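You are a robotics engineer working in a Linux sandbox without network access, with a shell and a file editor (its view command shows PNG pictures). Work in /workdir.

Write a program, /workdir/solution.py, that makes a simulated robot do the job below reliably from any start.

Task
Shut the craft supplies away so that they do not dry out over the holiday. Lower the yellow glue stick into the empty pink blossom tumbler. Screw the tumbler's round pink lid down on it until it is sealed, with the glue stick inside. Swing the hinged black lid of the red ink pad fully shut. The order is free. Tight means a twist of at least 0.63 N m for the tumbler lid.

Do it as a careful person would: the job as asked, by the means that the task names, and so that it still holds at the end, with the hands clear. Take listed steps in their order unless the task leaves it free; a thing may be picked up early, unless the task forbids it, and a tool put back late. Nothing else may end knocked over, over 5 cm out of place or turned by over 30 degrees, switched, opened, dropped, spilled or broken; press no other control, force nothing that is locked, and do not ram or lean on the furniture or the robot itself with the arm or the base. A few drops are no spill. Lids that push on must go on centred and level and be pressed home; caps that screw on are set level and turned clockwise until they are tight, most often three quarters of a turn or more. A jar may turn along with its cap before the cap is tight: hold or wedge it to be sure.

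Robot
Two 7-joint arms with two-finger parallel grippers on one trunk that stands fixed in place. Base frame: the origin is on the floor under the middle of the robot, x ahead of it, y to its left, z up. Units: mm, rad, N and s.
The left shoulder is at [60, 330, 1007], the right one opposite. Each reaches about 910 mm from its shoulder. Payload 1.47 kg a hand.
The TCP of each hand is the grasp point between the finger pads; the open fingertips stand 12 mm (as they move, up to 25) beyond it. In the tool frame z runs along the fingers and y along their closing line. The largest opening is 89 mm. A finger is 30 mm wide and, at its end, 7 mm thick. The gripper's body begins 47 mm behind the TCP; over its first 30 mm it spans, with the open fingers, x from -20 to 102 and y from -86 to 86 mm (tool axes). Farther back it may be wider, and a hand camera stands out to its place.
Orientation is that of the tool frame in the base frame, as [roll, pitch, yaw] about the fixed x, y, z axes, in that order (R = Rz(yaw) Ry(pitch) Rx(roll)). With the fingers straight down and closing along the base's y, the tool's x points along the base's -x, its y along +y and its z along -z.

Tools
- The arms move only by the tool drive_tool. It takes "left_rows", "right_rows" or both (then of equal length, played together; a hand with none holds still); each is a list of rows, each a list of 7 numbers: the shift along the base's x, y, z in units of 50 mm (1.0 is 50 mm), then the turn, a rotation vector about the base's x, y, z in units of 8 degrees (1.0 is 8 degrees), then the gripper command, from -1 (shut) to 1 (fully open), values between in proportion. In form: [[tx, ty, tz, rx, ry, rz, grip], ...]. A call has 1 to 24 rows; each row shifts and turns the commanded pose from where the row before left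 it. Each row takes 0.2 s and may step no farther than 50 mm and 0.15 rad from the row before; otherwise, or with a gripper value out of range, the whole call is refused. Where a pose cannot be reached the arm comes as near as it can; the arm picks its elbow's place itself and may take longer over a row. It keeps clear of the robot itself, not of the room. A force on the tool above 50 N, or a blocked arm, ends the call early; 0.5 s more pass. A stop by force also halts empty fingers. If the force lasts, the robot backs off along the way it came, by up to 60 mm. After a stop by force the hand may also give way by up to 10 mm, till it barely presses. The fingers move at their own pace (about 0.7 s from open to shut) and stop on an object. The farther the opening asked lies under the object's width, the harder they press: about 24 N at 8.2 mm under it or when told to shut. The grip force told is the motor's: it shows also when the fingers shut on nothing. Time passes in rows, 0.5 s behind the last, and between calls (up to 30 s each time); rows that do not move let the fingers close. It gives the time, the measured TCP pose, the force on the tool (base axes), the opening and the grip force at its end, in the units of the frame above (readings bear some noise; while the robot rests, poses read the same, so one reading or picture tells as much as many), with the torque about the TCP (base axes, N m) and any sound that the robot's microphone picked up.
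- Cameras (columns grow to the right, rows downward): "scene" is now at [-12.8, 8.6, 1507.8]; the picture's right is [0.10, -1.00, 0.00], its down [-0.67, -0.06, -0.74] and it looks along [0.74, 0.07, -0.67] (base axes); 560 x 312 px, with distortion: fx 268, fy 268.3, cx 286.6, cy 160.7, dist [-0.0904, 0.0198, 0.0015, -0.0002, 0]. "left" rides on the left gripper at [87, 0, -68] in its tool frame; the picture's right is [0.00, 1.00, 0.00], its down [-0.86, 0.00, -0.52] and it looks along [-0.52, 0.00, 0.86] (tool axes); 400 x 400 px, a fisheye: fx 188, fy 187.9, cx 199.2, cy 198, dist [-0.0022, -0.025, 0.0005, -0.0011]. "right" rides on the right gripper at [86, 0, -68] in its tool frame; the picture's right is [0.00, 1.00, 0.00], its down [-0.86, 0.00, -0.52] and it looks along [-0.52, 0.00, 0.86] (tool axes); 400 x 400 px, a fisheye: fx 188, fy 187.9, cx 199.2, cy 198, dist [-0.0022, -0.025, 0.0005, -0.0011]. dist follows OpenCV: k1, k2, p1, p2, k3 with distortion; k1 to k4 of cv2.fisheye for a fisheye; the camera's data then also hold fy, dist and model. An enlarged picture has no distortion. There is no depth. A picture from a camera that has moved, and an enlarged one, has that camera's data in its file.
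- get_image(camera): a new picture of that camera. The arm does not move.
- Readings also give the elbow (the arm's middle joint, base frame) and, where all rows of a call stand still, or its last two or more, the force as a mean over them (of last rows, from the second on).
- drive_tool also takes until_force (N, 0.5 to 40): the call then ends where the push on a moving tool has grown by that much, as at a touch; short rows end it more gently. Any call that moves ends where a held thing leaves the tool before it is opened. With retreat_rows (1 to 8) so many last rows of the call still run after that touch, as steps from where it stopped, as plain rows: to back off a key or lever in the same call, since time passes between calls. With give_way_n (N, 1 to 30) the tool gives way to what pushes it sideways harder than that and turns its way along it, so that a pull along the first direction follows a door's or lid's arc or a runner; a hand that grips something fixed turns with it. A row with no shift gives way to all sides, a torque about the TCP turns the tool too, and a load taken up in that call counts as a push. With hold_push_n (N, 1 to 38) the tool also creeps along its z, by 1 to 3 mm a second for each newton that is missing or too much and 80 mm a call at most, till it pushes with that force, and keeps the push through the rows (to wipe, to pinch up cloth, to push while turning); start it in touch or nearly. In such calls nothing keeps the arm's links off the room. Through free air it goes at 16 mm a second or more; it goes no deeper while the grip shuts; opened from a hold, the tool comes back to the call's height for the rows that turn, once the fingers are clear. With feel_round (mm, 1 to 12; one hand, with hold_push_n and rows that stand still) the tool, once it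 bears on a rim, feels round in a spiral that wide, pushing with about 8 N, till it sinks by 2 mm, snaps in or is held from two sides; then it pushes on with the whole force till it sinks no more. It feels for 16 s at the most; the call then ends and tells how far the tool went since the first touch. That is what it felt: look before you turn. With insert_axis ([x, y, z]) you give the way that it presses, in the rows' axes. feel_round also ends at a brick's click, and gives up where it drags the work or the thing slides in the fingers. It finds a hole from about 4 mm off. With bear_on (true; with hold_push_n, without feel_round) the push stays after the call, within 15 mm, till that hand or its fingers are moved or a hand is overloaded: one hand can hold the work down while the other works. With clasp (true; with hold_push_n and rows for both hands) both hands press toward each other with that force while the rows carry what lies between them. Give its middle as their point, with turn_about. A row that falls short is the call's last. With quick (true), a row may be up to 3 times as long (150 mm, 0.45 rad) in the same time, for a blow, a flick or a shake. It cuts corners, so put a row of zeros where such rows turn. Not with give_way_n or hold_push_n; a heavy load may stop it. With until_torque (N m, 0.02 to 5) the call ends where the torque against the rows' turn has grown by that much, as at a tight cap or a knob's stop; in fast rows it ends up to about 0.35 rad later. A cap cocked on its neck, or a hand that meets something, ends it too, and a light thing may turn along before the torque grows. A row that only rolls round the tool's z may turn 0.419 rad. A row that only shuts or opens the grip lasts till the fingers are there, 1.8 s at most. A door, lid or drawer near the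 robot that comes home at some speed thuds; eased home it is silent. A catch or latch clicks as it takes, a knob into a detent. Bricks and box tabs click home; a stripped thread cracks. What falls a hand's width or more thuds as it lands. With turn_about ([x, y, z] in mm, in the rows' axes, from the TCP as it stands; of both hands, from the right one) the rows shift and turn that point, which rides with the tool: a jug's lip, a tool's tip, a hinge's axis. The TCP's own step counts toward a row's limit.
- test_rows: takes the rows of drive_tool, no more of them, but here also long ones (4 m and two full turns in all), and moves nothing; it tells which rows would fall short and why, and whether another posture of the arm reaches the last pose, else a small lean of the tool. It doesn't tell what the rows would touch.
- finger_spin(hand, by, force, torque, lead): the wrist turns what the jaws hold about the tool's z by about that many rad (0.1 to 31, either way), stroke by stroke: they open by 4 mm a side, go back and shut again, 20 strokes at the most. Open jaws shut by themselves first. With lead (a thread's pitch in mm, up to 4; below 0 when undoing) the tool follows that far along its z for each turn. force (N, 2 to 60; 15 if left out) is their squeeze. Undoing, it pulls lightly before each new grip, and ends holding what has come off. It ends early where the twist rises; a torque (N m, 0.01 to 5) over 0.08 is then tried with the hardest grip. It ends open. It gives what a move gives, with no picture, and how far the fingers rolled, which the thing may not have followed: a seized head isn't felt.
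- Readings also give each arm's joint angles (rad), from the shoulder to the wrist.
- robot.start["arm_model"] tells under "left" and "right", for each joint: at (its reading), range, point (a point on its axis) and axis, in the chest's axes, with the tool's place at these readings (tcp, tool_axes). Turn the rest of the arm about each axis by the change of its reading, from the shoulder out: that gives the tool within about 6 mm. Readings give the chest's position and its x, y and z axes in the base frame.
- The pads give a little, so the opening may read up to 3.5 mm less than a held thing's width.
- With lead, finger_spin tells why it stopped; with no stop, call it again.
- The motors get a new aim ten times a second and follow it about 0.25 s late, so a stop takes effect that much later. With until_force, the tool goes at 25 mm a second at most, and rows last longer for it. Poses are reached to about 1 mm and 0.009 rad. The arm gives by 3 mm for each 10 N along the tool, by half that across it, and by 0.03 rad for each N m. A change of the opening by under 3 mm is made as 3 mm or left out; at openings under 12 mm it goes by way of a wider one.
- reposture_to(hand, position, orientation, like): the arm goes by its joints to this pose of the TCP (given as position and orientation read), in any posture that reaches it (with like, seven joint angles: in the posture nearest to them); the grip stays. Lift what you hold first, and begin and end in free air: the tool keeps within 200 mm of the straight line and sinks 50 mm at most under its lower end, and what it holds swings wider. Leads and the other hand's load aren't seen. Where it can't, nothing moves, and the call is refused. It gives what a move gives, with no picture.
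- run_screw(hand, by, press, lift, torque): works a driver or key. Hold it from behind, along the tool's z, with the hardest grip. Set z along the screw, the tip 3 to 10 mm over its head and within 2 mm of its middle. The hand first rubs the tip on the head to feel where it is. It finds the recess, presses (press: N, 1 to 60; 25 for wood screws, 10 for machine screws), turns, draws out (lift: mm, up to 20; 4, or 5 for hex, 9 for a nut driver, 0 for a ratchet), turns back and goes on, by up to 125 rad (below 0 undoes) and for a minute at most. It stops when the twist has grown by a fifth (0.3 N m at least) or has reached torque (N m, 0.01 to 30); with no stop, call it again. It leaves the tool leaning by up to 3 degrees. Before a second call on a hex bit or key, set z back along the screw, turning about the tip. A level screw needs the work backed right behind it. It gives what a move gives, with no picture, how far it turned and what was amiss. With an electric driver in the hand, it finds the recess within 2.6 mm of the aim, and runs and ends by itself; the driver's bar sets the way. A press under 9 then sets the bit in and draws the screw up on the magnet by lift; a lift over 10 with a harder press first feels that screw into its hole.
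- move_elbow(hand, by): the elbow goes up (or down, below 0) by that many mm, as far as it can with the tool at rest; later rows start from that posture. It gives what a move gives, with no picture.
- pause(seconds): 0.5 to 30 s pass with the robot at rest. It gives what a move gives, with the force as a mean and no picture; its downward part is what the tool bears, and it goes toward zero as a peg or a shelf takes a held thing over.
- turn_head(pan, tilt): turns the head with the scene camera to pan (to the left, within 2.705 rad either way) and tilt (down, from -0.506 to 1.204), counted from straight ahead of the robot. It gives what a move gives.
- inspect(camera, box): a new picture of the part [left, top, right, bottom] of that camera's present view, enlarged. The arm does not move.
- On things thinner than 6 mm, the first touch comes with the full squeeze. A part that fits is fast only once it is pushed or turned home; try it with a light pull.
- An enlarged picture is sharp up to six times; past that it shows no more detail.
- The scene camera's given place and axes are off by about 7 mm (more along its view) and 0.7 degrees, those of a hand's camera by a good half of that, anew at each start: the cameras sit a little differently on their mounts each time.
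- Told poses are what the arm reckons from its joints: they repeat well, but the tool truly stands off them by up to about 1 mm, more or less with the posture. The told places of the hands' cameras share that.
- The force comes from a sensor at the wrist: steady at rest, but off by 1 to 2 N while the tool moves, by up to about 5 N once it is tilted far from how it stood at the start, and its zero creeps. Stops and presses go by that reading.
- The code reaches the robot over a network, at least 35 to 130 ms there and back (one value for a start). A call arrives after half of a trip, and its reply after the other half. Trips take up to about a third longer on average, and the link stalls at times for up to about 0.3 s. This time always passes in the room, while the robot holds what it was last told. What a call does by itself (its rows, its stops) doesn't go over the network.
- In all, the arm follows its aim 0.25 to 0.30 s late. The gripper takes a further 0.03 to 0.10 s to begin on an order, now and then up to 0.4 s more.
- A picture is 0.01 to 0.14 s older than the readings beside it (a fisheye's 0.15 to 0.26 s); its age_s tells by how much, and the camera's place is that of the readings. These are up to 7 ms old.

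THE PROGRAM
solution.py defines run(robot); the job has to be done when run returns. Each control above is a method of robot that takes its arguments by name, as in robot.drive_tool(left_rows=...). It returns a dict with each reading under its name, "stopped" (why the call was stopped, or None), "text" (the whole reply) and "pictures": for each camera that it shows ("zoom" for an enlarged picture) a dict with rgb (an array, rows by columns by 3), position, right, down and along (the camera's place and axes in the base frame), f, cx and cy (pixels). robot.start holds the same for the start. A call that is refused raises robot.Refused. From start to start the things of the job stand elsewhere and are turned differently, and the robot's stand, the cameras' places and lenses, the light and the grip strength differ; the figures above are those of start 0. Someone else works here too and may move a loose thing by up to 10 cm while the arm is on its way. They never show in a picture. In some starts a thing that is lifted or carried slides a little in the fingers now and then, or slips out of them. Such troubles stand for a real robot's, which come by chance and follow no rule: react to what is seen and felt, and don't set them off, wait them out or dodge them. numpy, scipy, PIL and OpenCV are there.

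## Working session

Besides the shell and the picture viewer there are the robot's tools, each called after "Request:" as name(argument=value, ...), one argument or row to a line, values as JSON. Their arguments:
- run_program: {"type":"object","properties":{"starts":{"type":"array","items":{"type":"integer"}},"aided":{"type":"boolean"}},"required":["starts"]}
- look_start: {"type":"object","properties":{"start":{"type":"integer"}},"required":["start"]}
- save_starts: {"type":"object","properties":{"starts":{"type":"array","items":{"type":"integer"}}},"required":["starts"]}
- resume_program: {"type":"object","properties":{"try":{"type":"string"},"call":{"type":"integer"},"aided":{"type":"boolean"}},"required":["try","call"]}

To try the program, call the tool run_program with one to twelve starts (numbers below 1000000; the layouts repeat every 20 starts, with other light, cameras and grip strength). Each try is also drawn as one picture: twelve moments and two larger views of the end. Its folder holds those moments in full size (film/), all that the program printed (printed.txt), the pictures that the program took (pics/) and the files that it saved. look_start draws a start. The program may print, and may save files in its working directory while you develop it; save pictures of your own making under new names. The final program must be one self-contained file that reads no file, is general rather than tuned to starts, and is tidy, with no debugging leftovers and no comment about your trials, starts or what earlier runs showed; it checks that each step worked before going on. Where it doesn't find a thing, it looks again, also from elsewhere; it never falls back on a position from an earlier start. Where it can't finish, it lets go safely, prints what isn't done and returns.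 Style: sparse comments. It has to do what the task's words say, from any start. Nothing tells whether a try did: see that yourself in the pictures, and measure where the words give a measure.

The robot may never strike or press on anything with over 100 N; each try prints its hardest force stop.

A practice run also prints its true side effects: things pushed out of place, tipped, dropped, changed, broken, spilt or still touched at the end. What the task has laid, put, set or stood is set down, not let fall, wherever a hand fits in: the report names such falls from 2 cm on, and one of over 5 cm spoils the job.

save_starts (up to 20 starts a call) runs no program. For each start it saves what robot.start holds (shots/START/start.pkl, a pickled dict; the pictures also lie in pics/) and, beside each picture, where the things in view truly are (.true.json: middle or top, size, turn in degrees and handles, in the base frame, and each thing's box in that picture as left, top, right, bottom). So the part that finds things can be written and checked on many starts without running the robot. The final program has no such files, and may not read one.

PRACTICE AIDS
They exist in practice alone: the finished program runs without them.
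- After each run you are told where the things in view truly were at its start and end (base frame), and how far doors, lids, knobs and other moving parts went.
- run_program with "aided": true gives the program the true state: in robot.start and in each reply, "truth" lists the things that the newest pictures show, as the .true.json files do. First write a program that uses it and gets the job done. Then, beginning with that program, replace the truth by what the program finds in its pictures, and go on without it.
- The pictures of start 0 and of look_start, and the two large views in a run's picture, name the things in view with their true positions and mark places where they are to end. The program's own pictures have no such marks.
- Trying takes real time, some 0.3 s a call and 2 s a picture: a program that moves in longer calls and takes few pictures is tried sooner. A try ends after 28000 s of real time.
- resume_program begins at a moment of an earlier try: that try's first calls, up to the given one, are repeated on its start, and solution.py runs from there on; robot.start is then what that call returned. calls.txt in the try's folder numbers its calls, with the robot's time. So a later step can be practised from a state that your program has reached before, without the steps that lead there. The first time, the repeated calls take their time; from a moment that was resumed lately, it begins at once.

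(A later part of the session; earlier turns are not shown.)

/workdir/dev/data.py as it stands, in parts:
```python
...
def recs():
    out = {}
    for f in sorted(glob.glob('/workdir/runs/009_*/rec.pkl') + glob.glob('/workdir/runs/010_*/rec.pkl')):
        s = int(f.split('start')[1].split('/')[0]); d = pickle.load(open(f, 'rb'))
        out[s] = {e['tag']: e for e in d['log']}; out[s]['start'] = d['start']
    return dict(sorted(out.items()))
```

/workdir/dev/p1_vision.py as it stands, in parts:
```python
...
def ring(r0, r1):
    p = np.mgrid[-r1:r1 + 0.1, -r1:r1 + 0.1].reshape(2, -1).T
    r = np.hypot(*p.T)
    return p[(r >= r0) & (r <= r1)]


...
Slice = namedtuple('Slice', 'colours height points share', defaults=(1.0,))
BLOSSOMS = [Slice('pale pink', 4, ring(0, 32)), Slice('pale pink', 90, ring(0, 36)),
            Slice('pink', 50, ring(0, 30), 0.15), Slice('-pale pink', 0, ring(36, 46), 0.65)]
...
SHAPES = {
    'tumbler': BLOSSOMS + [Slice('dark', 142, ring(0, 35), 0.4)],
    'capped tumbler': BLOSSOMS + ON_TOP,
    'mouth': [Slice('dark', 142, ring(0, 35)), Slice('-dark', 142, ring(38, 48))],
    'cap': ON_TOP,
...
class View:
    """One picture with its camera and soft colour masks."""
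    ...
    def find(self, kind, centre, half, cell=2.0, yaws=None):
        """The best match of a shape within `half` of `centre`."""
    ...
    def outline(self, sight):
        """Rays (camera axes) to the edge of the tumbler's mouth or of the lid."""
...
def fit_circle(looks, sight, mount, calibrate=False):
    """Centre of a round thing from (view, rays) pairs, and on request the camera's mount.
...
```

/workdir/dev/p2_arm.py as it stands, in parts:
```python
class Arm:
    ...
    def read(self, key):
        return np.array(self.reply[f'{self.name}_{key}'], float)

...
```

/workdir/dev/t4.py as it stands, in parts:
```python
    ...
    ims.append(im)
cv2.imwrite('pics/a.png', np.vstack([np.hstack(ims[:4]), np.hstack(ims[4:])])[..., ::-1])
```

```bash
cd /workdir && cat dev/p3_job.py
```

```text
Grasp = namedtuple('Grasp', 'arm pose opening')
WIDTHS = {'tumbler': 77.0, 'lid': 86.5, 'stick': 25.0, 'lying stick': 25.0}
BULK = {'tumbler': (RIM_R, RIM_Z), 'capped tumbler': (44, RIM_Z + 13), 'lid': (44, DESK + LID_H),
        'stick': (13, DESK + STICK_H), 'lying stick': (48, DESK + 25),
        'pad': (70, DESK + 80), 'shut pad': (60, PAD_TOP)}
STICKS, PADS = ('stick', 'lying stick'), ('pad', 'shut pad')
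LEANS = np.arange(0, 0.86, 0.05)
HOVER = 65.0
SEEN = 0.35


def clearance(pose, opening, things):
    """Least gap between the hand, taken as balls, and the things, taken as posts."""
    half = opening / 2
    balls = np.array([(0, s * y, z, r) for s in (1, -1) for y, z, r in
                      ((half + 3, 8, 14), (half + 8, -16, 16), (half + 22, -45, 21))]
                     + [(0, 0, -85, 45), (78, 0, -80, 28), (0, 0, -140, 50), (0, 0, -200, 50),
                        (0, 0, -260, 75)])
    centres = pose.p + balls[:, :3] @ frame(pose).T
    gaps = [100.0]
    for thing in things:
        radius, top = BULK[thing.kind]
        aside = np.linalg.norm(centres[:, :2] - thing.xy, axis=1) - radius
        gaps.append((np.hypot(np.maximum(aside, 0), np.maximum(centres[:, 2] - top, 0)) - balls[:, 3]).min())
    return min(gaps)


def pose_with(point, offset, yaw, lean):
    """The pose that puts a point of the tool (`offset`, tool axes) on `point`."""
    pose = Pose(np.array(point, float), yaw, lean)
    return moved(pose, -frame(pose) @ offset)


def corner_pose(xy, z, yaw, lean):
    """The pose with the lower corner of the nearly shut fingertips over xy at height z."""
    return pose_with([*xy, z], [-15 if lean > 0.01 else 0, 0, 24.5], yaw, lean)


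def grasps(arm, sight):
    """Ways for one arm to take a thing, as (cost, pose, opening)."""
    ahead = arm.bearing(sight.xy)
    if sight.kind == 'lying stick':
        yaw = ahead + wrap(2 * (sight.yaw - ahead)) / 2
        if abs(yaw - ahead) < 1.1:
            yield abs(yaw - ahead), corner_pose(sight.xy - 30 * heading(yaw), DESK + 3, yaw, 0.96), 46.0
        return
    height, offset, opening = {'tumbler': (RIM_Z - 20, 0, WIDE), 'lid': (DESK + 20, 0, WIDE),
                               'stick': (DESK + STICK_H - 11, 13, 56.0)}[sight.kind]
    for turn in np.arange(-2.4, 2.41, 0.3):
        for lean in LEANS[:1 if abs(turn) > 1.0 else None]:
            z = height + (4 * lean if sight.kind != 'stick' else 0)
            yield lean + 0.1 * abs(turn), pose_with([*sight.xy, z], [0, 0, offset], ahead + turn, lean), opening


class Job:
    def __init__(self, robot):
        self.robot = robot
        self.right, self.left = Arm(robot, 'right'), Arm(robot, 'left')
        self.arms = (self.right, self.left)
        self.skew = np.zeros(2)
        self.scene, self.things, self.pad_yaw = None, {}, None

    # Seeing

    def scene_view(self, pan=0.0, tilt=0.85):
        self.robot.turn_head(pan=pan, tilt=tilt)
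        pic = self.robot.start['pictures']['scene']
        rows, columns = pic['rgb'].shape[:2]
        box = np.array([pic['cx'], pic['cy']] * 2) + pic['f'] * np.array([-0.52, -0.29, 0.52, 0.29])
        box = [int(v) for v in np.clip(box, 0, [columns, rows] * 2)]
        zoom = self.robot.inspect(camera='scene', box=box)['pictures']['zoom']
        return View(zoom, mount=np.r_[self.skew, np.zeros(4)])

    def other_views(self):
        for arm in self.arms:
            yield arm.view()
        for pan, tilt in ((0.3, 0.95), (-0.3, 0.95), (0.0, 0.7)):
            yield self.scene_view(pan, tilt)
        for arm in self.arms:
            arm.move(Pose(np.array([600.0, 80 * arm.side, 1020]), -0.3 * arm.side, 0.35))
            view = arm.view()
            arm.park()
            yield view

    @staticmethod
    def spot(view, kinds):
        """The first of these kinds that shows anywhere within reach."""
        for kind in kinds:
            sight = view.find(kind, np.array([660.0, 0]), (300, 520), 4.0)
            if sight.score > SEEN:
                return sight
        return None

    def survey(self):
        for arm in self.arms:
            arm.park()
        self.scene = self.scene_view()
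        self.things = {'tumbler': self.spot(self.scene, ('capped tumbler', 'tumbler')),
                       'stick': self.spot(self.scene, STICKS), 'pad': self.spot(self.scene, ('pad',))}
        tumbler = self.things['tumbler']
        capped = tumbler and tumbler.kind == 'capped tumbler'
        self.things['lid'] = None if capped else self.spot(self.scene, ('lid',))

    def need(self, name, kinds):
        """The rough place of a thing, looking from elsewhere if the survey missed it."""
        if self.things.get(name) is None:
            self.things[name] = next(filter(None, (self.spot(v, kinds) for v in self.other_views())), None)
        if self.things[name] is None:
            raise Trouble(f'the {name} is nowhere to be seen')
        return self.things[name]

    def others(self, name):
        return [t for n, t in self.things.items() if t and n != name]

    def look(self, arm, near, close=False):
        """Find a thing again in a hand's camera, round ones to the millimetre."""
        kinds = {'tumbler': ('mouth',), 'capped tumbler': ('cap',)}.get(near.kind, (near.kind,))
        view = arm.view(close)
        found = [view.find(kind, near.xy, 30 if close else 130)
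                 for kind in (STICKS if near.kind in STICKS else kinds)]
        sight = max(found, key=lambda s: s.score)
        if sight.score < SEEN:
            raise Trouble(f'the {near.kind} is not where it was seen')
        if sight.kind in CIRCLES:
            xy, _, agree = fit_circle([(view, view.outline(sight))], sight, view.mount)
            if agree < 0.4:
                raise Trouble(f'the outline of the {near.kind} is unclear')
            return near._replace(xy=xy)
        return sight

    def calibrate(self, arm, tumbler):
        """Learn how the camera sits on the hand by rolling it over the tumbler."""
        base, looks = arm.pose, []
        for roll in (1.5, -1.5, 0.0):
            arm.move(base._replace(roll=roll))
            view = arm.view(close=True)
            sight = view.find('mouth' if tumbler.kind == 'tumbler' else 'cap', tumbler.xy, 30)
            looks.append((view, view.outline(sight)))
        _, mount, agree = fit_circle(looks, sight, np.zeros(6), calibrate=True)
        if agree < 0.5 or np.linalg.norm(mount[:3]) > 18:
            raise Trouble('the views of the tumbler disagree')
        arm.mount = mount

    def close_in(self, name, plan):
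        """Hover over a thing until two looks agree on its place; `plan` gives the grasp for a sight."""
        rough = self.things[name]
        grasp = plan(rough, self.arms)
        arm = grasp.arm
        arm.opening = grasp.opening
        high = at_height(backed(grasp.pose, HOVER), TRAVEL_Z)
        arm.move(at_height(arm.pose, max(arm.pose.p[2], TRAVEL_Z)), high)
        sight = self.things[name] = self.look(arm, rough)
        off = sight.xy - rough.xy
        if sight.kind == rough.kind and np.linalg.norm(off) > 25:
            self.skew += off if np.linalg.norm(off) < 50 else 0
            raise Trouble(f'the {name} is not where it was seen')
        if sight.kind != rough.kind:
            return self.close_in(name, plan)
        for _ in range(4):
            grasp = plan(sight, [arm])
            hover = backed(grasp.pose, HOVER)
            arm.move(at_height(hover, max(arm.pose.p[2], hover.p[2])), hover, step=35.0)
            if name == 'tumbler' and arm.mount is None:
                self.calibrate(arm, sight)
            last, sight = sight, self.look(arm, sight, close=name != 'pad')
            self.things[name] = sight
            if sight.kind == last.kind and np.linalg.norm(sight.xy - last.xy) < 4:
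                return grasp._replace(pose=moved(grasp.pose, np.r_[sight.xy - last.xy, 0]))
        raise Trouble(f'the {name} does not stay in one place')

    # Handling

    def planner(self, name, then=lambda pose: (), ways=grasps):
        """Chooses the clearest grasp from which the poses `then(pose)` are in reach too."""
        def plan(sight, arms):
            best, least = None, np.inf
            for arm in arms:
                for cost, pose, opening in ways(arm, sight):
                    cost += 0.15 * (arm.mount is None and name in ('tumbler', 'lid')) + 0.02 * arm.side
                    hover = backed(pose, HOVER)
                    if cost < least and arm.reaches(pose, at_height(hover, TRAVEL_Z), *then(pose)):
                        gap = min(clearance(p, opening, self.others(name)) for p in (pose, hover))
                        cost += 0.03 * max(0, 20 - gap)
                        if gap > -5 and cost < least:
                            best, least = Grasp(arm, pose, opening), cost
            if best is None:
                raise OutOfReach(f'no hand can get at the {name}')
            return best
        return plan

    def take(self, name, plan):
        arm, pose, opening = self.close_in(name, plan)
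        arm.move(backed(pose, 45))
        if arm.touch(pose, 7.0) > 2.5:
            raise Trouble(f'the fingers met the {name} too early')
        if abs(arm.fingers(0.0) - WIDTHS[self.things[name].kind]) > 4:
            arm.fingers(opening)
            raise Trouble(f'the {name} is not between the fingers')
        arm.taken_at = Grasp(arm, arm.pose, opening)
        return arm

    @staticmethod
    def let_go(arm, opening):
        arm.fingers(opening)
        arm.taken_at = None

    def set_down(self, arm, pose):
        """Lower the held thing on to the desk, where the hand is at `pose`, and open."""
        arm.move(at_height(pose, arm.pose.p[2]), step=20.0)
        if arm.pose.p[2] > pose.p[2] + 25:
            arm.move(moved(pose, 25 * UP))
        if not arm.touch(moved(pose, -6 * UP), 3.0):
            raise Trouble('there is nothing to set the thing down on')
        self.let_go(arm, arm.taken_at.opening)

    def free_place(self, name, radius, misfit):
        """A bare place on the desk near a thing, with a free way there and the least misfit."""
        thing = self.things[name]
        grid = np.moveaxis(np.mgrid[300:960:5.0, -450:450:5.0], 0, -1)
        bare = self.scene.colour('wood', grid, DESK)
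        away = (thing.xy - self.scene.place[:2]) * (BULK[thing.kind][1] - DESK) / (self.scene.place[2] - RIM_Z)
        for share in (0, 0.5, 1):
            bare[np.linalg.norm(grid - thing.xy - share * away, axis=-1) < radius + 20] = 1
        # The desk's front shows below its edge, so the patch reaches further towards the robot.
        side = int(radius + 10) // 5
        bare = cv2.blur(bare, (2 * side + 1, 2 * side + 11), anchor=(side, side + 10))
        way = grid - thing.xy
        length = np.linalg.norm(way, axis=-1)
        cost = length + 10 * misfit(grid) + 4000 * np.maximum(0.98 - bare, 0)
        for other in self.others(name):
            to = other.xy - thing.xy
            share = np.clip(way @ to / (length ** 2 + 1), 0, 1)
            gap = np.linalg.norm(to - share[..., None] * way, axis=-1)
            cost += 30 * np.maximum(min(radius + BULK[other.kind][0] + 15, np.linalg.norm(to)) - gap, 0)
        best = np.unravel_index(cost.argmin(), cost.shape)
        if bare[best] < 0.9:
            raise Trouble(f'there is no room for the {name}')
        return grid[best]

    def shift(self, name, place, ways=grasps, yaw=None):
        """Carry a thing just above the desk to another place."""
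        def there(pose):
            return [moved(pose, np.r_[place - self.things[name].xy, 8])]

        arm = self.take(name, self.planner(name, there, ways))
        goal = moved(there(arm.pose)[0], -8 * UP)
        arm.move(moved(arm.pose, 8 * UP))
        self.set_down(arm, goal if yaw is None else goal._replace(yaw=yaw(arm)))

    def awkward(self, xy, spare=0.0):
        """By how many mm a tumbler at xy is too far, too near or too crowded to work on."""
        bounds = [(self.right.distance(xy), 490, 678), (self.left.distance(xy), 540, 830)]
        bounds += [(np.linalg.norm(xy - t.xy, axis=-1), BULK[t.kind][0] + 75, np.inf)
                   for t in self.others('tumbler')]
        return sum(np.maximum(np.maximum(low - d, d - high) + spare, 0) for d, low, high in bounds)

    def ready_tumbler(self):
        """Have the tumbler where both hands can work on it, and measure it there."""
        self.need('tumbler', ('capped tumbler', 'tumbler'))
        if self.awkward(self.things['tumbler'].xy) > 0:
            place = self.free_place('tumbler', RIM_R, lambda xy: self.awkward(xy, 16))
            self.shift('tumbler', place)
            self.survey()
            self.need('tumbler', ('capped tumbler', 'tumbler'))
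        return self.measure_tumbler(self.right)

    def measure_tumbler(self, arm):
        def over(arm, sight):
            return ((lean, Pose(np.r_[sight.xy, RIM_Z - 8], arm.bearing(sight.xy), lean), WIDE) for lean in LEANS)

        plan = self.planner('tumbler', ways=over)
        self.close_in('tumbler', lambda sight, _: plan(sight, [arm]))
        return self.things['tumbler']

    # The ink pad

    def shut_pad(self):
        def behind(arm, sight):
            ahead = arm.bearing(sight.xy)
            yaw = ahead + wrap(2 * (sight.yaw - ahead)) / 2
            for lean in LEANS[:None if np.cos(yaw - sight.yaw) > 0 else 1]:
                yield lean, corner_pose(sight.xy - 10 * heading(sight.yaw), DESK + 50, yaw, lean), 36.0

        def tip_at(pose, along, z):
            return at_height(moved(pose, np.r_[(along + 10) * heading(self.things['pad'].yaw), 0]),
                             pose.p[2] + z - 50)

        def sweep(pose):
            start = PAD_HINGE + 32 + 32 * np.tan(pose.lean) + (15 if pose.lean < 0.01 else 0)
            return [tip_at(pose, start, 100), tip_at(pose, start, 50), tip_at(pose, -14, 50)]

        self.survey()
        if self.things['pad'] is None and self.shut_at is not None:
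            self.things['pad'] = self.shut_at
        self.need('pad', ('pad',))
        arm, pose, _ = self.close_in('pad', self.planner('pad', sweep, behind))
        pad = self.things['pad']
        above, low, front = sweep(pose)
        if pad.kind == 'pad':
            arm.move(at_height(above, max(above.p[2], arm.pose.p[2])), above)
            if arm.touch(low, 5.0):
                raise Trouble('the fingers met the lid of the ink pad')
            self.shut_at = pad._replace(kind='shut pad')
        arm.move(front, step=12.0)
        for force in (8.0, 18.0, 28.0, 38.0):
            if not arm.touch(tip_at(pose, -14, 4), force):
                raise Trouble('the lid of the ink pad was not under the fingers')
            if 'click' in arm.reply['text']:
                break
            arm.move(moved(arm.pose, 3 * UP))
        arm.move(backed(pose, HOVER))
        if arm.view().find('pad', pad.xy, 60).score > 0.1:
            raise Trouble('the ink pad is still open')

    # The glue stick

    def inside(self):
        """Whether the stick shows in the tumbler, seen from straight above."""
        arm, xy = self.right, self.things['tumbler'].xy
        over = pose_with([*xy, TRAVEL_Z], [86, 0, 0], arm.bearing(xy), 0.0)
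        arm.opening = WIDE
        arm.move(at_height(arm.pose, max(arm.pose.p[2], TRAVEL_Z)), over)
        return arm.view().colour('yellow', (xy + ring(0, 33))[None], RIM_Z).mean() > 0.015

    def entry(self, arm, foot, axis):
        """The straightest pose with fingers and stick (tool axes) centred at the tumbler's mouth."""
        xy, tilt = self.things['tumbler'].xy, np.arctan2(axis[0], axis[2])
        outline = np.array([[-15, 0, 25], [15, 0, 25], [-15, 0, -24], [15, 0, -24],
                            foot - [STICK_R, 0, 0], foot + [STICK_R, 0, 0]])
        options = []
        for turn in np.arange(-2.4, 2.41, 0.3):
            for lean in np.arange(-0.35, 0.46, 0.025):
                yaw = arm.bearing(xy) + turn
                points = outline @ frame(Pose(None, 0.0, lean)).T
                middle = (points[:, 0].max() + points[:, 0].min()) / 2
                pose = Pose(np.r_[xy - middle * heading(yaw), RIM_Z + 16 - points[-2:, 2].min()], yaw, lean)
                if np.ptp(points[:, 0]) < 60 and arm.reaches(pose):
                    options.append((max(abs(lean), abs(lean + tilt)) + 0.05 * abs(turn), pose))
        if not options:
            raise OutOfReach('the stick cannot be brought over the tumbler')
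        return min(options, key=lambda o: o[0])[1]

    def stow_stick(self):
        self.survey()
        tumbler = self.ready_tumbler()
        if self.things['stick'] is None and self.inside():
            return
        self.right.move(at_height(self.right.pose, TRAVEL_Z))
        self.need('stick', STICKS)
        plan = self.planner('stick', lambda pose: [at_height(pose, RIM_Z + 115)])
        grasp = plan(self.things['stick'], self.arms)
        if grasp.arm is self.left:
            self.right.park()
        arm = self.take('stick', lambda sight, arms: plan(sight, [grasp.arm]))
        stick, to_tool = self.things['stick'], frame(arm.pose).T
        if stick.kind == 'stick':
            foot, axis = np.r_[stick.xy, DESK], -UP
        else:
            axis = np.r_[heading(arm.pose.yaw), 0]
            foot = np.r_[stick.xy, DESK + STICK_R] + STICK_H / 2 * axis
        entry = self.entry(arm, to_tool @ (foot - arm.pose.p), to_tool @ axis)
        arm.move(at_height(arm.pose, entry.p[2]), entry)
        mouth = arm.view().find('mouth', tumbler.xy, 60)
        if mouth.score < 0.2 or np.linalg.norm(mouth.xy - tumbler.xy) > 12:
            raise Trouble('the tumbler is not under the stick')
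        if arm.touch(moved(entry, -28 * UP), 4.0):
            raise Trouble('the stick met the rim')
        arm.move(at_height(entry, RIM_Z + 5))
        arm.touch(at_height(entry, RIM_Z - 40), 3.0)
        arm.move(moved(arm.pose, 2 * UP))
        self.let_go(arm, 30.0)
        arm.move(at_height(arm.pose, TRAVEL_Z), step=25.0)
        if arm is self.left:
            arm.park()
        if not self.inside():
            raise Trouble('the stick does not show in the tumbler')

    # The lid

    def lay_lid(self):
        tumbler = self.ready_tumbler()
        self.right.move(at_height(self.right.pose, TRAVEL_Z))
        self.need('lid', ('lid',))

        def on_top(pose):
            return [at_height(pose, RIM_Z + 45), moved(pose, np.r_[tumbler.xy - self.things['lid'].xy, 165])]

        plan = self.planner('lid', on_top)
        chosen = plan(self.things['lid'], self.arms).arm
        if chosen is self.left:
            self.right.park()
            self.measure_tumbler(self.left)
        arm = self.take('lid', lambda sight, arms: plan(sight, [chosen]))
        lifted, over = on_top(arm.pose)
        arm.move(lifted, over)
        seat = moved(over, (RIM_Z - 10 - DESK - 165) * UP)
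        left = arm.touch(moved(seat, -6 * UP), 5.0) - 6
        if abs(left) > 4:
            raise Trouble('the lid does not sit on the neck')
        self.let_go(arm, WIDE)

    def hold_tumbler(self, tumbler):
        arm = self.left
        options = [pose_with([*tumbler.xy, DESK + 57], [0, 0, 5], arm.bearing(tumbler.xy) + turn, np.pi / 2)
                   for turn in (0.35, 0.15, 0.55, 0.0)]
        others = self.others('tumbler')
        hold = max(options, key=lambda p: min(10, *(clearance(backed(p, d), WIDE, others) for d in (0, 55, 110))))
        arm.reposture(Pose(np.array([560.0, 150, 1050]), 0.1, np.pi / 2), [0.6, 0.5, 0.1, 1.9, -2.6, 1.2, 2.8])
        out = backed(hold, 110)
        arm.move(at_height(out, 1000), out, backed(hold, 60), step=35.0)
        if arm.touch(hold, 4.0) > 3 or abs(arm.fingers(0.0) - 71) > 4:
            raise Trouble('the left hand did not get hold of the tumbler')

    def turn_lid(self, arm, zero):
        """Turn clockwise for one stroke; tell the angle turned and whether the lid has seated."""
        start = arm.pose.yaw
        n = int((start - arm.bearing(arm.pose.p) + 2.2) / 0.1)
        stopped = arm.play([arm.row(turn=-0.1 * UP)] * n, hold_push_n=6.0, until_torque=0.25)
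        arm.resync()
        return start - arm.pose.yaw, bool(stopped)

    def screw_lid(self):
        tumbler = self.ready_tumbler()
        self.right.park()
        self.hold_tumbler(tumbler)
        arm = self.right
        xy = self.measure_tumbler(arm).xy
        back = arm.bearing(xy) + 2.6
        arm.move(Pose(np.r_[xy, RIM_Z + 40], back, 0.0))
        if arm.touch(at_height(arm.pose, RIM_Z + 9), 7.0) > 2.5:
            raise Trouble('the fingers met the lid too early')
        turned = 0.0
        for _ in range(5):
            zero = arm.rest()[1][2]
            if abs(arm.fingers(0.0) - WIDTHS['lid']) > 2.5:
                raise Trouble('the lid is not between the fingers')
            angle, seated = self.turn_lid(arm, zero)
            turned += angle
            if seated:
                break
            arm.fingers(WIDE)
            arm.move(arm.pose._replace(roll=arm.pose.yaw - back))
            arm.pose = Pose(arm.pose.p, back, 0.0)
        else:
            raise Trouble('the lid turns without getting tight')
        twist = 0.0
        while twist < 0.88 and arm.pose.yaw - arm.bearing(xy) > -2.85:
            arm.move(arm.pose._replace(yaw=arm.pose.yaw - (0.06 if twist < 0.55 else 0.03)))
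            twist = max(twist, arm.rest()[1][2] - zero)
        arm.fingers(WIDE)
        print(f'lid turned {np.degrees(turned):.0f} degrees, tightened with {twist:.2f} N m')
        if twist < TIGHT + 0.05:
            raise Trouble('the lid is not tight')

    def seal(self):
        self.survey()
        if self.need('tumbler', ('capped tumbler', 'tumbler')).kind == 'tumbler':
            self.lay_lid()
            self.survey()
            if self.need('tumbler', ('capped tumbler', 'tumbler')).kind == 'tumbler':
                raise Trouble('the lid is not on the tumbler')
        self.screw_lid()

    # The whole job

    def clear_hands(self):
        """Put back whatever is held, let go and park."""
        for arm in self.arms:
            if arm.taken_at and arm.read('width') > 15:
                self.set_down(arm, arm.taken_at.pose)
            if arm.opening < 15:
                self.let_go(arm, arm.taken_at.opening if arm.taken_at else WIDE)
            arm.park()

    def attempt(self, step, tries=7):
        for _ in range(tries):
            try:
                step()
                self.clear_hands()
                return True
            except (Trouble, self.robot.Refused) as trouble:
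                print(f'{step.__name__}: {trouble}')
                self.clear_hands()
        return False


def run(robot):
    job = Job(robot)
    job.shut_at = None
    done = {'shutting the ink pad': job.attempt(job.shut_pad),
            'stowing the glue stick': job.attempt(job.stow_stick)}
    done['sealing the tumbler'] = done['stowing the glue stick'] and job.attempt(job.seal)
    missing = [name for name, ok in done.items() if not ok]
    print('Not done: ' + ', '.join(missing) if missing else 'All done.')
```

```bash
cd /workdir && cat dev/trace.py dev/build.sh dev/lg.sh dev/data.py dev/t1.py dev/mont.py; ls runs | tail -30
```

```text
_run = run
def run(robot):
    import builtins, traceback, time
    np.set_printoptions(precision=1, suppress=True, linewidth=200)
    out = open('log.txt', 'w'); known = {}; clock = [0.0]
    def log(*a): builtins.print(f'{clock[0]:6.1f}', *a, file=out, flush=True)
    globals()['LOG'] = log; globals()['KNOWN'] = known
    def pr(*a): log('PRINT', *a); builtins.print(*a)
    globals()['print'] = pr
    def note(r):
        for t in r.get('truth', []): known[t['name']] = t
        if 'time' in r: clock[0] = r['time']
    class Tap:
        Refused = robot.Refused; start = robot.start; n = 0
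        def __getattr__(s, name):
            def call(**k):
                r = getattr(robot, name)(**k); note(r); Tap.n += 1
                if name in ('drive_tool', 'reposture_to'):
                    h = k.get('hand') or ('left' if 'left_rows' in k else 'right')
                    opts = {a: b for a, b in k.items() if a in ('until_force', 'until_torque', 'hold_push_n')}
                    heard = [l for l in r['text'].split('\n') if 'heard' in l]
                    log(f'  #{Tap.n} {h[0]}', name[:4], len(k.get(h + '_rows', [])), opts or '', r[h + '_position'], np.round(r[h + '_orientation'], 2).tolist(), 'F', r[h + '_force'], 'Tz', r[h + '_ft_torque'][2], 'w', r[h + '_width'], r[h + '_grip_force'], 'q', np.array(r[h + '_joint angles']), (r['stopped'] or '')[:400 if 'asked' not in (r['stopped'] or '') else 18], *heard)
                return r
            return call
    TN = {'tumbler': 'blossom tumbler', 'capped tumbler': 'blossom tumbler', 'lid': 'tumbler lid', 'stick': 'glue stick', 'lying stick': 'glue stick', 'pad': 'ink pad', 'shut pad': 'ink pad'}
    def fmt(s):
        if s is None: return 'None'
        t = known.get(TN.get(s.kind))
        return f'{s.kind} {s.xy} s={s.score:.2f}' + (f' yaw={np.degrees(s.yaw):.0f}' if s.kind in TURNED else '') + (f' err={s.xy - t["centre"][:2]}' if t else '')
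    def wrapm(cls, name, after):
        f = getattr(cls, name)
        def g(self, *a, **k):
            r = f(self, *a, **k); after(self, r, *a, **k); return r
        g.__name__ = name
        setattr(cls, name, g)
    wrapm(Job, 'look', lambda j, r, arm, near, close=False: log('look', arm.name, 'close' if close else 'high', fmt(r)))
    wrapm(Job, 'survey', lambda j, r: log('survey', ' | '.join(fmt(t) for t in j.things.values()), 'skew', j.skew, 'padlid', known.get('ink pad lid', {}).get('now'), 'truelid', [known.get('tumbler lid', {}).get(k) for k in ('centre', 'tilt')], 'truestick', [known.get('glue stick', {}).get(k) for k in ('centre', 'tilt')]))
    wrapm(Job, 'calibrate', lambda j, r, arm, t: log('mount', arm.name, arm.mount * [1, 1, 1, 57, 57, 57]))
    wrapm(Job, 'free_place', lambda j, r, *a: log('place', a[0], r))
    wrapm(Job, 'close_in', lambda j, r, name, plan: log('grasp', name, r.arm.name, r.pose.p, f'yaw {r.pose.yaw:.2f} lean {r.pose.lean:.2f}'))
    fc = fit_circle
    def fit(looks, sight, mount, calibrate=False):
        r = fc(looks, sight, mount, calibrate); log('   fit', sight.kind, f'score {sight.score:.2f} agree {r[2]:.2f}', r[0]); return r
    globals()['fit_circle'] = fit
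    note(robot.start); tap = Tap()
    try:
        if 'PRELUDE' in globals(): PRELUDE(tap)
        globals().get('MAIN', _run)(tap)
    except Exception:
        log(traceback.format_exc()); raise
    log('END', 'cpu', round(time.process_time(), 1))
#!/bin/bash
# usage: build.sh [extra files...]
cd /workdir && cat dev/p1_vision.py dev/p2_arm.py dev/p3_job.py "$@" > solution.py && python3 -c "import ast;ast.parse(open('solution.py').read())" && wc -l solution.py
#!/bin/bash
# lg.sh run_dir [full]
f=/workdir/runs/$1/log.txt
if [ -z "$2" ]; then grep -v "  #" $f | cut -c1-330; else sed -E 's/ q \[[^]]*\]//' $f | cut -c1-220; fi
import pickle, glob, numpy as np
def recs():
    out = {}
    for f in sorted(glob.glob('/workdir/runs/009_*/rec.pkl') + glob.glob('/workdir/runs/010_*/rec.pkl')):
        s = int(f.split('start')[1].split('/')[0]); d = pickle.load(open(f, 'rb'))
        out[s] = {e['tag']: e for e in d['log']}; out[s]['start'] = d['start']
    return dict(sorted(out.items()))
import sys, time; sys.path.insert(0,'dev')
from p1_vision import *; from data import recs
np.set_printoptions(linewidth=200, precision=1, suppress=True)
R = recs()
def f(s, t): return f'{s.kind[:5]} {s.score:.2f} {(s.xy - t).astype(int)}' + (f' {np.degrees(s.yaw):.0f}' if s.kind in TURNED else '')
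for s, r in R.items():
    T = np.array(r['zoom']['truth']['blossom tumbler']['centre'][:2])
    S, L, P = T+[-20,120], T+[-40,-150], T+[-56,250]
    v = View(r['zoom']['pic'])
    print(s, ' | '.join(f(v.find(k, [670, 0], (270, 520), 4.0), t) for k, t in (('tumbler',T),('stick',S),('lying stick',S),('capped tumbler',T),('shut pad',P))), end=' || ')
    T2 = np.array(r['rim']['truth']['blossom tumbler']['centre'][:2])
    for tag, k, t in (('rim','mouth',T2),('rimz','mouth',T2),('lid','lid',L),('lidz','lid',L)):
        v = View(r[tag]['pic']); g = v.find(k, t, 130)
        xy, m, ag = fit_circle([(v, v.outline(g))], g, np.zeros(6))
        print(xy - t, f'{ag:.2f}', end=' ')
    print()
import sys
from PIL import Image, ImageDraw
out=sys.argv[1]; cols=int(sys.argv[2]); sc=float(sys.argv[3]); fs=sys.argv[4:]
ims=[Image.open(f).convert('RGB') for f in fs]
ims=[i.resize((int(i.width*sc),int(i.height*sc)),Image.BICUBIC) for i in ims]
w=max(i.width for i in ims); h=max(i.height for i in ims)
M=Image.new('RGB',(w*cols,h*((len(ims)+cols-1)//cols)))
for k,i in enumerate(ims):
    ImageDraw.Draw(i).text((2,2),fs[k].replace('runs/','').replace('pics/','')[-34:],fill=(255,255,0))
    M.paste(i,((k%cols)*w,(k//cols)*h))
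M.save(out)
006_start5
007_start5
008_start5
009_start0
009_start3
010_start11
010_start14
010_start21
010_start28
010_start38
010_start47
010_start52
010_start66
011_start0
011_start5
012_start105
012_start125
012_start145
012_start165
012_start185
012_start205
012_start225
012_start245
012_start25
012_start45
012_start65
012_start85
013_start165
013_start65
014_start5
```

```bash
cd /workdir && dev/lg.sh 014_start5 | tail -60; ls runs/014_start5/pics | head -100; cat runs/014_start5/pics/064_right.json; cat runs/014_start5/calls.txt | head -90
```

```text
   7.9 survey tumbler [636. -96.] s=0.81 err=[-4.  4.] | stick [620.  24.] s=0.80 err=[0. 4.] | pad [580. 152.] s=0.85 yaw=-2 err=[-4.  2.] | lid [ 600. -244.] s=0.94 err=[0. 6.] skew [0. 0.] padlid 100.6 truelid [[600.0, -250.0, 751.0], 0] truestick [[620.0, 20.0, 788.0], 0]
  11.6 look left high pad [584. 158.] s=0.79 yaw=0 err=[0. 8.]
  13.8 look left high pad [584. 158.] s=0.79 yaw=0 err=[0. 8.]
  13.8 grasp pad left [574.  158.  814.5] yaw 0.00 lean 0.00
  29.4 survey tumbler [636. -96.] s=0.82 err=[-4.  4.] | stick [620.  24.] s=0.80 err=[0. 4.] | None | lid [ 600. -244.] s=0.94 err=[0. 6.] skew [0. 0.] padlid -0.0 truelid [[600.0, -250.0, 751.0], 0] truestick [[620.0, 20.0, 788.0], 0]
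  33.4    fit mouth score 0.95 agree 0.98 [640.2 -96. ]
  33.4 look right high tumbler [640.2 -96. ] s=0.82 err=[0.2 4. ]
  41.5    fit mouth score 0.05 agree 0.13 [640.4 -96.3]
  41.5 PRINT stow_stick: the views of the tumbler disagree
  46.2 survey tumbler [536. -68.] s=0.74 err=[-8.  4.] | stick [620.  24.] s=0.80 err=[0. 4.] | None | lid [ 600. -244.] s=0.95 err=[0. 6.] skew [0. 0.] padlid -0.0 truelid [[600.0, -250.0, 751.0], 0] truestick [[620.0, 20.0, 788.0], 0]
  49.8    fit mouth score 0.75 agree 0.80 [543.6 -67.2]
  49.8 look right high tumbler [543.6 -67.2] s=0.74 err=[-0.4  4.8]
  57.0    fit mouth score 0.71 agree 0.78 [544.1 -71.4]
  57.0 mount right [-2.6  4.3 -1.7 -0.1  0.6 -0. ]
  57.0    fit mouth score 0.71 agree 0.83 [544.1 -71.4]
  57.0 look right close tumbler [544.1 -71.4] s=0.74 err=[0.1 0.6]
  58.6    fit mouth score 0.72 agree 0.78 [544.1 -71.3]
  58.6 look right close tumbler [544.1 -71.3] s=0.74 err=[0.1 0.7]
  58.6 grasp tumbler right [544.1 -71.3 874. ] yaw 0.49 lean 0.00
  62.0 look right high stick [620.  20.] s=0.81 err=[0. 0.]
  64.0 look right close stick [620.  20.] s=0.85 err=[0. 0.]
  64.0 grasp stick right [620.  20. 839.] yaw 0.56 lean 0.00
  85.8 survey tumbler [536. -68.] s=0.58 err=[-8.  4.] | None | None | lid [ 600. -244.] s=0.95 err=[0. 6.] skew [0. 0.] padlid -0.0 truelid [[600.0, -250.0, 751.0], 0] truestick [[544.0, -72.0, 792.0], 0]
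  89.7    fit mouth score 0.49 agree 0.19 [ 503.7 -198. ]
  89.7 PRINT seal: the outline of the tumbler is unclear
  93.1 survey tumbler [540. -68.] s=0.57 err=[-4.  4.] | None | None | lid [ 600. -244.] s=0.95 err=[0. 6.] skew [0. 0.] padlid -0.0 truelid [[600.0, -250.0, 751.0], 0] truestick [[544.0, -72.0, 792.0], 0]
  97.0    fit mouth score 0.49 agree 0.14 [ 503.7 -197.7]
  97.0 PRINT seal: the outline of the tumbler is unclear
 100.3 survey tumbler [540. -68.] s=0.56 err=[-4.  4.] | None | None | lid [ 600. -244.] s=0.95 err=[0. 6.] skew [0. 0.] padlid -0.0 truelid [[600.0, -250.0, 751.0], 0] truestick [[544.0, -72.0, 792.0], 0]
 104.2    fit mouth score 0.49 agree 0.14 [ 503.6 -197.5]
 104.2 PRINT seal: the outline of the tumbler is unclear
 107.5 survey tumbler [536. -68.] s=0.55 err=[-8.  4.] | None | None | lid [ 600. -244.] s=0.95 err=[0. 6.] skew [0. 0.] padlid -0.0 truelid [[600.0, -250.0, 751.0], 0] truestick [[544.0, -72.0, 792.0], 0]
 111.5    fit mouth score 0.49 agree 0.19 [ 502.  -197.8]
 111.5 PRINT seal: the outline of the tumbler is unclear
 115.0 survey tumbler [540. -68.] s=0.54 err=[-4.  4.] | None | None | lid [ 600. -244.] s=0.95 err=[0. 6.] skew [0. 0.] padlid -0.0 truelid [[600.0, -250.0, 751.0], 0] truestick [[544.0, -72.0, 792.0], 0]
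 118.9    fit mouth score 0.49 agree 0.18 [ 507.9 -197.9]
 118.9 PRINT seal: the outline of the tumbler is unclear
 123.0 survey tumbler [540. -68.] s=0.57 err=[-4.  4.] | None | None | lid [ 600. -244.] s=0.95 err=[0. 6.] skew [0. 0.] padlid -0.0 truelid [[600.0, -250.0, 751.0], 0] truestick [[544.0, -72.0, 792.0], 0]
 127.6    fit mouth score 0.49 agree 0.18 [ 503.9 -196.4]
 127.6 PRINT seal: the outline of the tumbler is unclear
 131.0 survey tumbler [540. -68.] s=0.57 err=[-4.  4.] | None | None | lid [ 600. -244.] s=0.95 err=[0. 6.] skew [0. 0.] padlid -0.0 truelid [[600.0, -250.0, 751.0], 0] truestick [[544.0, -72.0, 792.0], 0]
 134.9    fit mouth score 0.49 agree 0.19 [ 505.8 -197.8]
 134.9 PRINT seal: the outline of the tumbler is unclear
 137.4 PRINT Not done: sealing the tumbler
 137.4 END cpu 10.7
000_left.json
000_left.png
000_right.json
000_right.png
000_scene.json
000_scene.png
005_zoom.json
005_zoom.png
007_left.json
007_left.png
010_left.json
010_left.png
017_left.json
017_left.png
022_zoom.json
022_zoom.png
025_right.json
025_right.png
028_zoom.json
028_zoom.png
031_zoom.json
031_zoom.png
033_zoom.json
033_zoom.png
038_zoom.json
038_zoom.png
040_right.json
040_right.png
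044_zoom.json
044_zoom.png
046_zoom.json
046_zoom.png
049_zoom.json
049_zoom.png
050_zoom.json
050_zoom.png
052_zoom.json
052_zoom.png
055_right.json
055_right.png
058_zoom.json
058_zoom.png
064_right.json
064_right.png
074_right.json
074_right.png
078_zoom.json
078_zoom.png
080_right.json
080_right.png
084_zoom.json
084_zoom.png
086_right.json
086_right.png
090_zoom.json
090_zoom.png
092_right.json
092_right.png
096_zoom.json
096_zoom.png
098_right.json
098_right.png
102_zoom.json
102_zoom.png
104_right.json
104_right.png
108_zoom.json
108_zoom.png
110_right.json
110_right.png
114_zoom.json
114_zoom.png
116_right.json
116_right.png
{"position": [620.5, -30.1, 1065.1], "right": [0.4721, -0.8815, 0.0001], "down": [-0.7553, -0.4045, 0.5157], "along": [-0.4546, -0.2435, -0.8568], "f": 188.0, "cx": 199.2, "cy": 198.0, "fy": 187.9, "dist": [-0.0022, -0.025, 0.0005, -0.0011], "model": "fisheye", "age_s": 0.193}1 3.3 s reposture_to
2 6.7 s reposture_to
3 7.9 s turn_head
4 8.1 s inspect
5 11.6 s drive_tool
6 11.7 s get_image
7 13.8 s drive_tool
8 13.9 s get_image
9 15.8 s drive_tool
10 18.4 s drive_tool
11 21.0 s drive_tool
12 23.4 s drive_tool
13 24.8 s drive_tool
14 24.9 s get_image
15 26.5 s drive_tool
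16 28.3 s drive_tool
17 29.4 s turn_head
18 29.4 s inspect
19 33.4 s drive_tool
20 33.5 s get_image
21 35.8 s drive_tool
22 37.4 s drive_tool
23 37.4 s inspect
24 39.8 s drive_tool
25 39.9 s inspect
26 41.5 s drive_tool
27 41.5 s inspect
28 43.2 s drive_tool
29 45.2 s drive_tool
30 46.2 s turn_head
31 46.3 s inspect
32 49.8 s drive_tool
33 49.9 s get_image
34 51.3 s drive_tool
35 52.9 s drive_tool
36 52.9 s inspect
37 55.4 s drive_tool
38 55.4 s inspect
39 57.0 s drive_tool
40 57.1 s inspect
41 57.2 s inspect
42 58.6 s drive_tool
43 58.6 s inspect
44 59.7 s drive_tool
45 62.0 s drive_tool
46 62.1 s get_image
47 64.0 s drive_tool
48 64.1 s inspect
49 65.4 s drive_tool
50 67.8 s drive_tool
51 69.2 s drive_tool
52 71.6 s drive_tool
53 71.7 s get_image
54 73.4 s drive_tool
55 74.6 s drive_tool
56 76.7 s drive_tool
57 77.7 s drive_tool
58 78.7 s drive_tool
59 80.3 s drive_tool
60 82.5 s drive_tool
61 82.6 s get_image
62 84.8 s drive_tool
63 85.8 s turn_head
64 85.9 s inspect
65 89.7 s drive_tool
66 89.8 s get_image
67 92.0 s drive_tool
68 93.1 s turn_head
69 93.1 s inspect
70 97.0 s drive_tool
71 97.0 s get_image
72 99.2 s drive_tool
73 100.3 s turn_head
74 100.3 s inspect
75 104.2 s drive_tool
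76 104.2 s get_image
77 106.5 s drive_tool
78 107.5 s turn_head
79 107.5 s inspect
80 111.5 s drive_tool
81 111.5 s get_image
82 114.0 s drive_tool
83 115.0 s turn_head
84 115.1 s inspect
85 118.9 s drive_tool
86 119.0 s get_image
87 122.0 s drive_tool
88 123.0 s turn_head
89 123.1 s inspect
90 127.6 s drive_tool
```

```bash
cd /workdir && cat >> dev/data.py <<'EOF'
def pic(path):
    import json
    from PIL import Image
    path = path if path.startswith('/') else '/workdir/runs/' + path
    path = path.replace('.png', '')
    d = json.load(open(path + '.json')); d['rgb'] = np.array(Image.open(path + '.png').convert('RGB'))
    return d
EOF
cat > dev/t5.py <<'EOF'
import sys; sys.path.insert(0,'dev')
from p1_vision import *; from data import *
from PIL import Image
rows=[]
for p in sys.argv[2:]:
    v = View(pic(p))
    ims=[v.pic['rgb']]+[np.repeat((v.masks[k]*255).astype(np.uint8)[...,None],3,2) for k in sys.argv[1].split(',')]
    ims=[cv2.resize(i,(400,int(400*i.shape[0]/i.shape[1]))) for i in ims]
    rows.append(np.hstack(ims))
Image.fromarray(np.vstack(rows)).save('pics/a.png')
EOF
python3 dev/t5.py dark,yellow,pale 014_start5/pics/074_right 014_start5/pics/080_right 014_start5/pics/040_right 014_start5/pics/078_zoom
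```

```text
(no output)
```

View /workdir/pics/a.png

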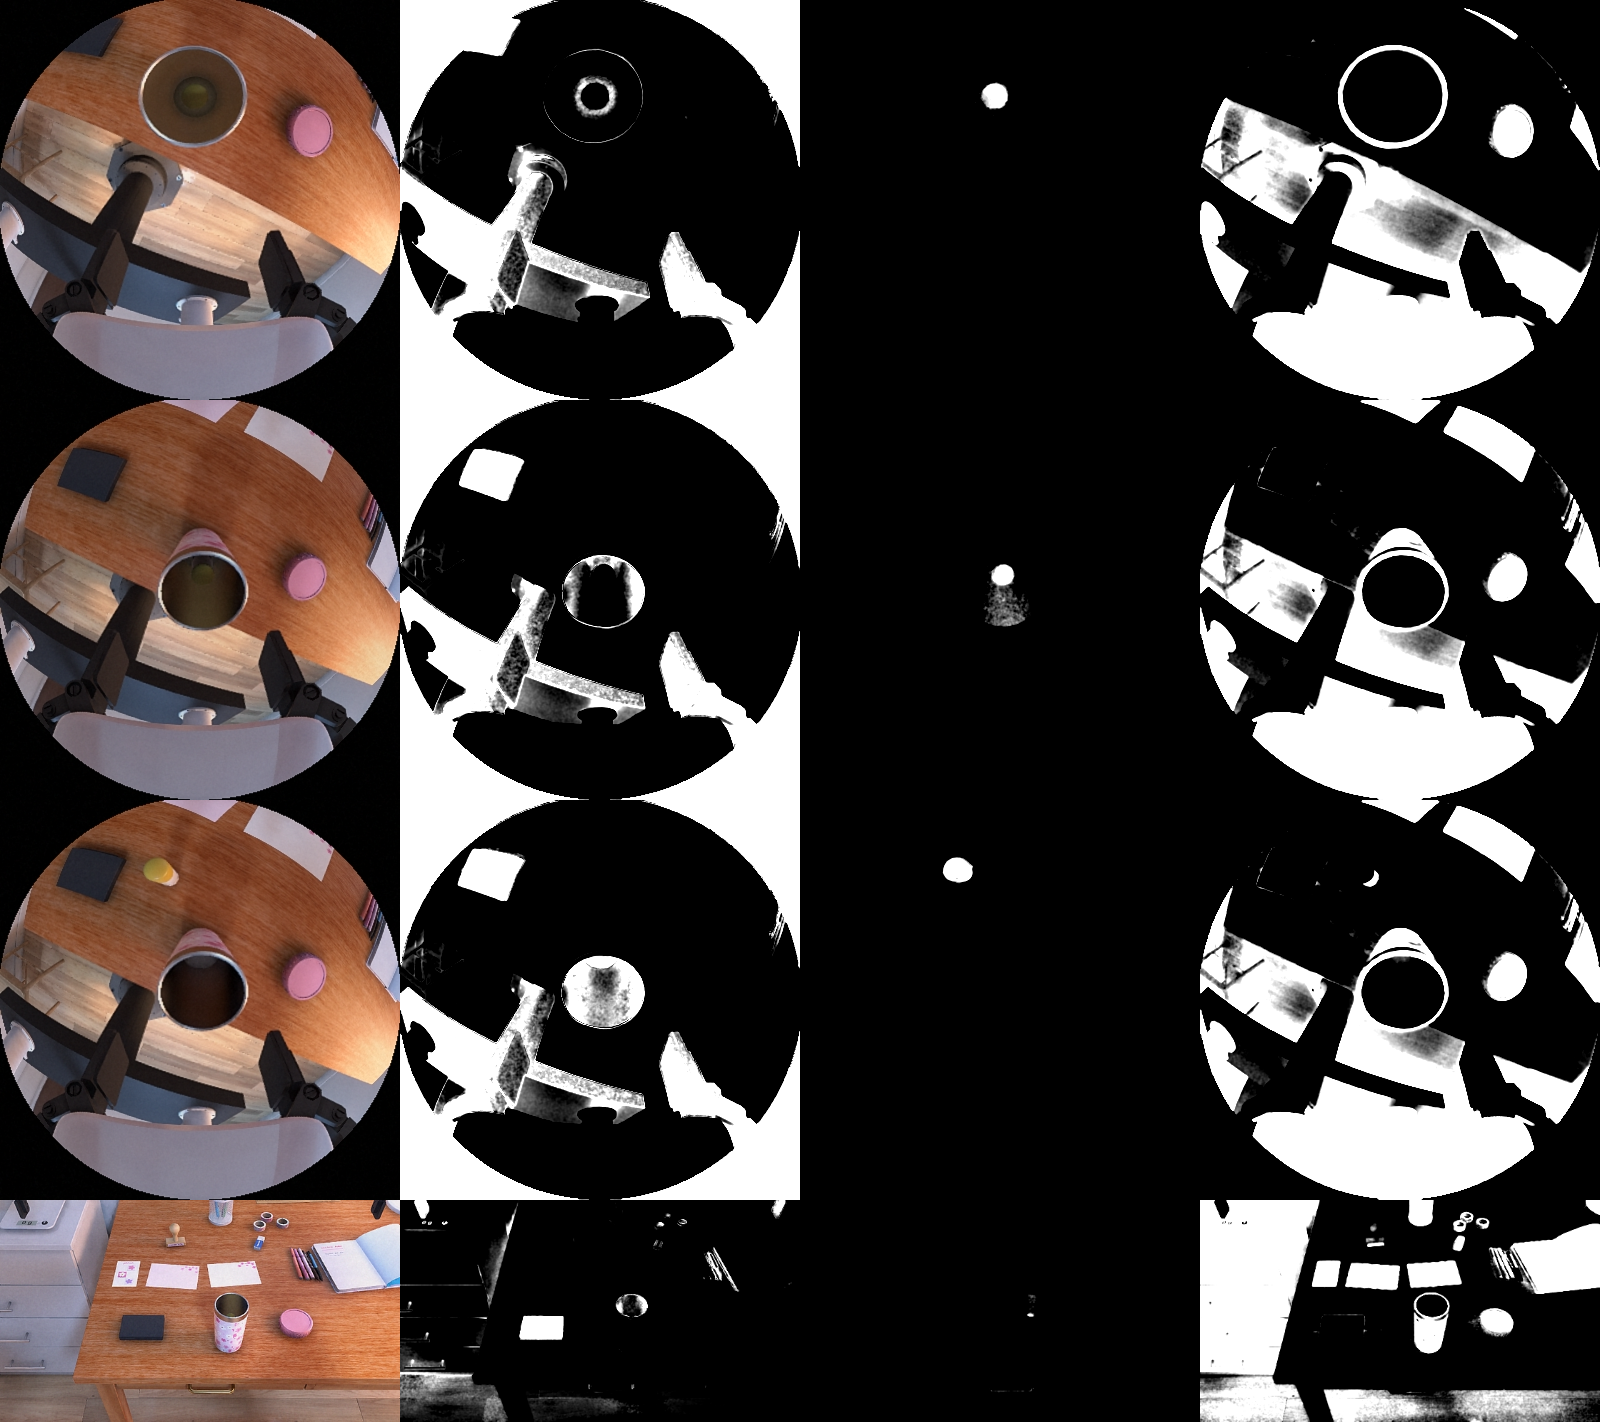

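```bash
cd /workdir && python3 - <<'EOF'
import re
s=open('dev/p1_vision.py').read()
s=s.replace("""    'tumbler': BLOSSOMS + [Slice('dark', 142, ring(0, 35), 0.4)],""","""    'tumbler': BLOSSOMS + [Slice('-pale pink', 142, ring(0, 33), 0.85)],""")
s=s.replace("""    'mouth': [Slice('dark', 142, ring(0, 35)), Slice('-dark', 142, ring(38, 48))],""","""    'mouth': [Slice('pale', 142, ring(36, 39), 0.85), Slice('-pale', 142, ring(26, 34)),
              Slice('-pale', 142, ring(0, 26))],""")
open('dev/p1_vision.py','w').write(s)
EOF
cat > dev/t6.py <<'EOF'
import sys, time; sys.path.insert(0,'dev')
from p1_vision import *; from data import *
np.set_printoptions(linewidth=200, precision=1, suppress=True)
R = recs()
def second(v,k,t,half=130):
    best=None
    for d in ([110,0],[-110,0],[0,110],[0,-110],[110,110],[110,-110],[-110,110],[-110,-110]):
        g=v.find(k,t+np.array(d),60)
        if best is None or g.score>best.score: best=g
    return best.score
for s, r in R.items():
    T = np.array(r['zoom']['truth']['blossom tumbler']['centre'][:2])
    v = View(r['zoom']['pic']); g=v.find('tumbler',[660,0],(300,520),4.0)
    sec=max(v.find('tumbler',T+d,h,4.0).score for d,h in (([0,330],(300,260)),([0,-330],(300,260)),([230,0],(160,100)),([-230,0],(160,100))))
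    print(s, f'scene {g.score:.2f} {g.xy-T} 2nd {sec:.2f}', end=' || ')
    T2 = np.array(r['rim']['truth']['blossom tumbler']['centre'][:2])
    for tag in ('rim','rimz'):
        v = View(r[tag]['pic']); g = v.find('mouth', T2, 130)
        xy, m, ag = fit_circle([(v, v.outline(g))], g, np.zeros(6))
        print(f'{g.score:.2f}', xy - T2, f'{ag:.2f} 2nd {second(v,"mouth",T2):.2f}', end=' | ')
    print()
T=np.array([544.,-72])
for n in ('040_right','044_zoom','046_zoom','050_zoom','064_right','074_right','080_right'):
    v=View(pic('014_start5/pics/'+n)); g=v.find('mouth',T,130); xy, m, ag = fit_circle([(v, v.outline(g))], g, np.zeros(6))
    print(n,f'{g.score:.2f}', xy - T, f'{ag:.2f} 2nd {second(v,"mouth",T):.2f}')
v=View(pic('014_start5/pics/078_zoom')); print(v.find('tumbler',[660,0],(300,520),4.0))
EOF
python3 dev/t6.py
```

```text
0 scene 0.95 [-18.  -4.] 2nd 0.35 || 0.68 [-2.1  0.8] 1.00 2nd 0.41 | 0.61 [-2.6  0.7] 0.94 2nd 0.38 | 
3 scene 0.80 [-28.   2.] 2nd 0.40 || 0.77 [-0.9  3.7] 0.97 2nd 0.52 | 0.77 [-1.1  3.5] 0.91 2nd 0.51 | 
11 scene 0.94 [2. 6.] 2nd 0.29 || 0.69 [-35.7  34.5] 1.00 2nd 0.40 | 0.62 [-25.5  25.3] 0.99 2nd 0.40 | 
14 scene 0.70 [10. -4.] 2nd 0.44 || 0.51 [-3.7 -5.4] 0.98 2nd 0.48 | 0.51 [-4.4 -5.1] 0.96 2nd 0.47 | 
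21 scene 0.48 [-26.   2.] 2nd 0.34 || 0.67 [0.7 2.8] 0.92 2nd 0.41 | 0.62 [0.5 2.5] 0.91 2nd 0.38 | 
28 scene 0.59 [ -4. -10.] 2nd 0.42 || 0.68 [-27.2 -42. ] 1.00 2nd 0.45 | 0.57 [-23.2 -35.1] 1.00 2nd 0.46 | 
38 scene 0.76 [-2. -2.] 2nd 0.53 || 0.68 [ 0.5 -0.9] 0.98 2nd 0.47 | 0.65 [ 0.  -1.1] 0.88 2nd 0.46 | 
47 scene 0.82 [-10. -10.] 2nd 0.49 || 0.64 [1.6 4.6] 1.00 2nd 0.46 | 0.65 [1.4 4.5] 0.94 2nd 0.46 | 
52 scene 0.91 [20.  8.] 2nd 0.34 || 0.73 [ 3.3 -0.4] 1.00 2nd 0.44 | 0.69 [ 3.1 -0.5] 0.93 2nd 0.45 | 
66 scene 0.83 [2. 2.] 2nd 0.36 || 0.60 [-2.3  2.1] 0.80 2nd 0.45 | 0.57 [-2.4  1.7] 0.84 2nd 0.43 | 
040_right 0.77 [-0.4  4.8] 0.80 2nd 0.50
044_zoom 0.80 [4.7 1.6] 0.92 2nd 0.47
046_zoom 0.72 [-4.6  0.2] 0.91 2nd 0.29
050_zoom 0.78 [-0.6  5.3] 0.83 2nd 0.49
064_right 0.43 [-0.5  5.9] 0.81 2nd 0.39
074_right 0.70 [-0.6  5.6] 0.94 2nd 0.37
080_right 0.78 [-0.5  4.9] 0.84 2nd 0.50
Sight(kind='tumbler', xy=array([536., -68.]), yaw=0.0, score=0.721839189529419)
```

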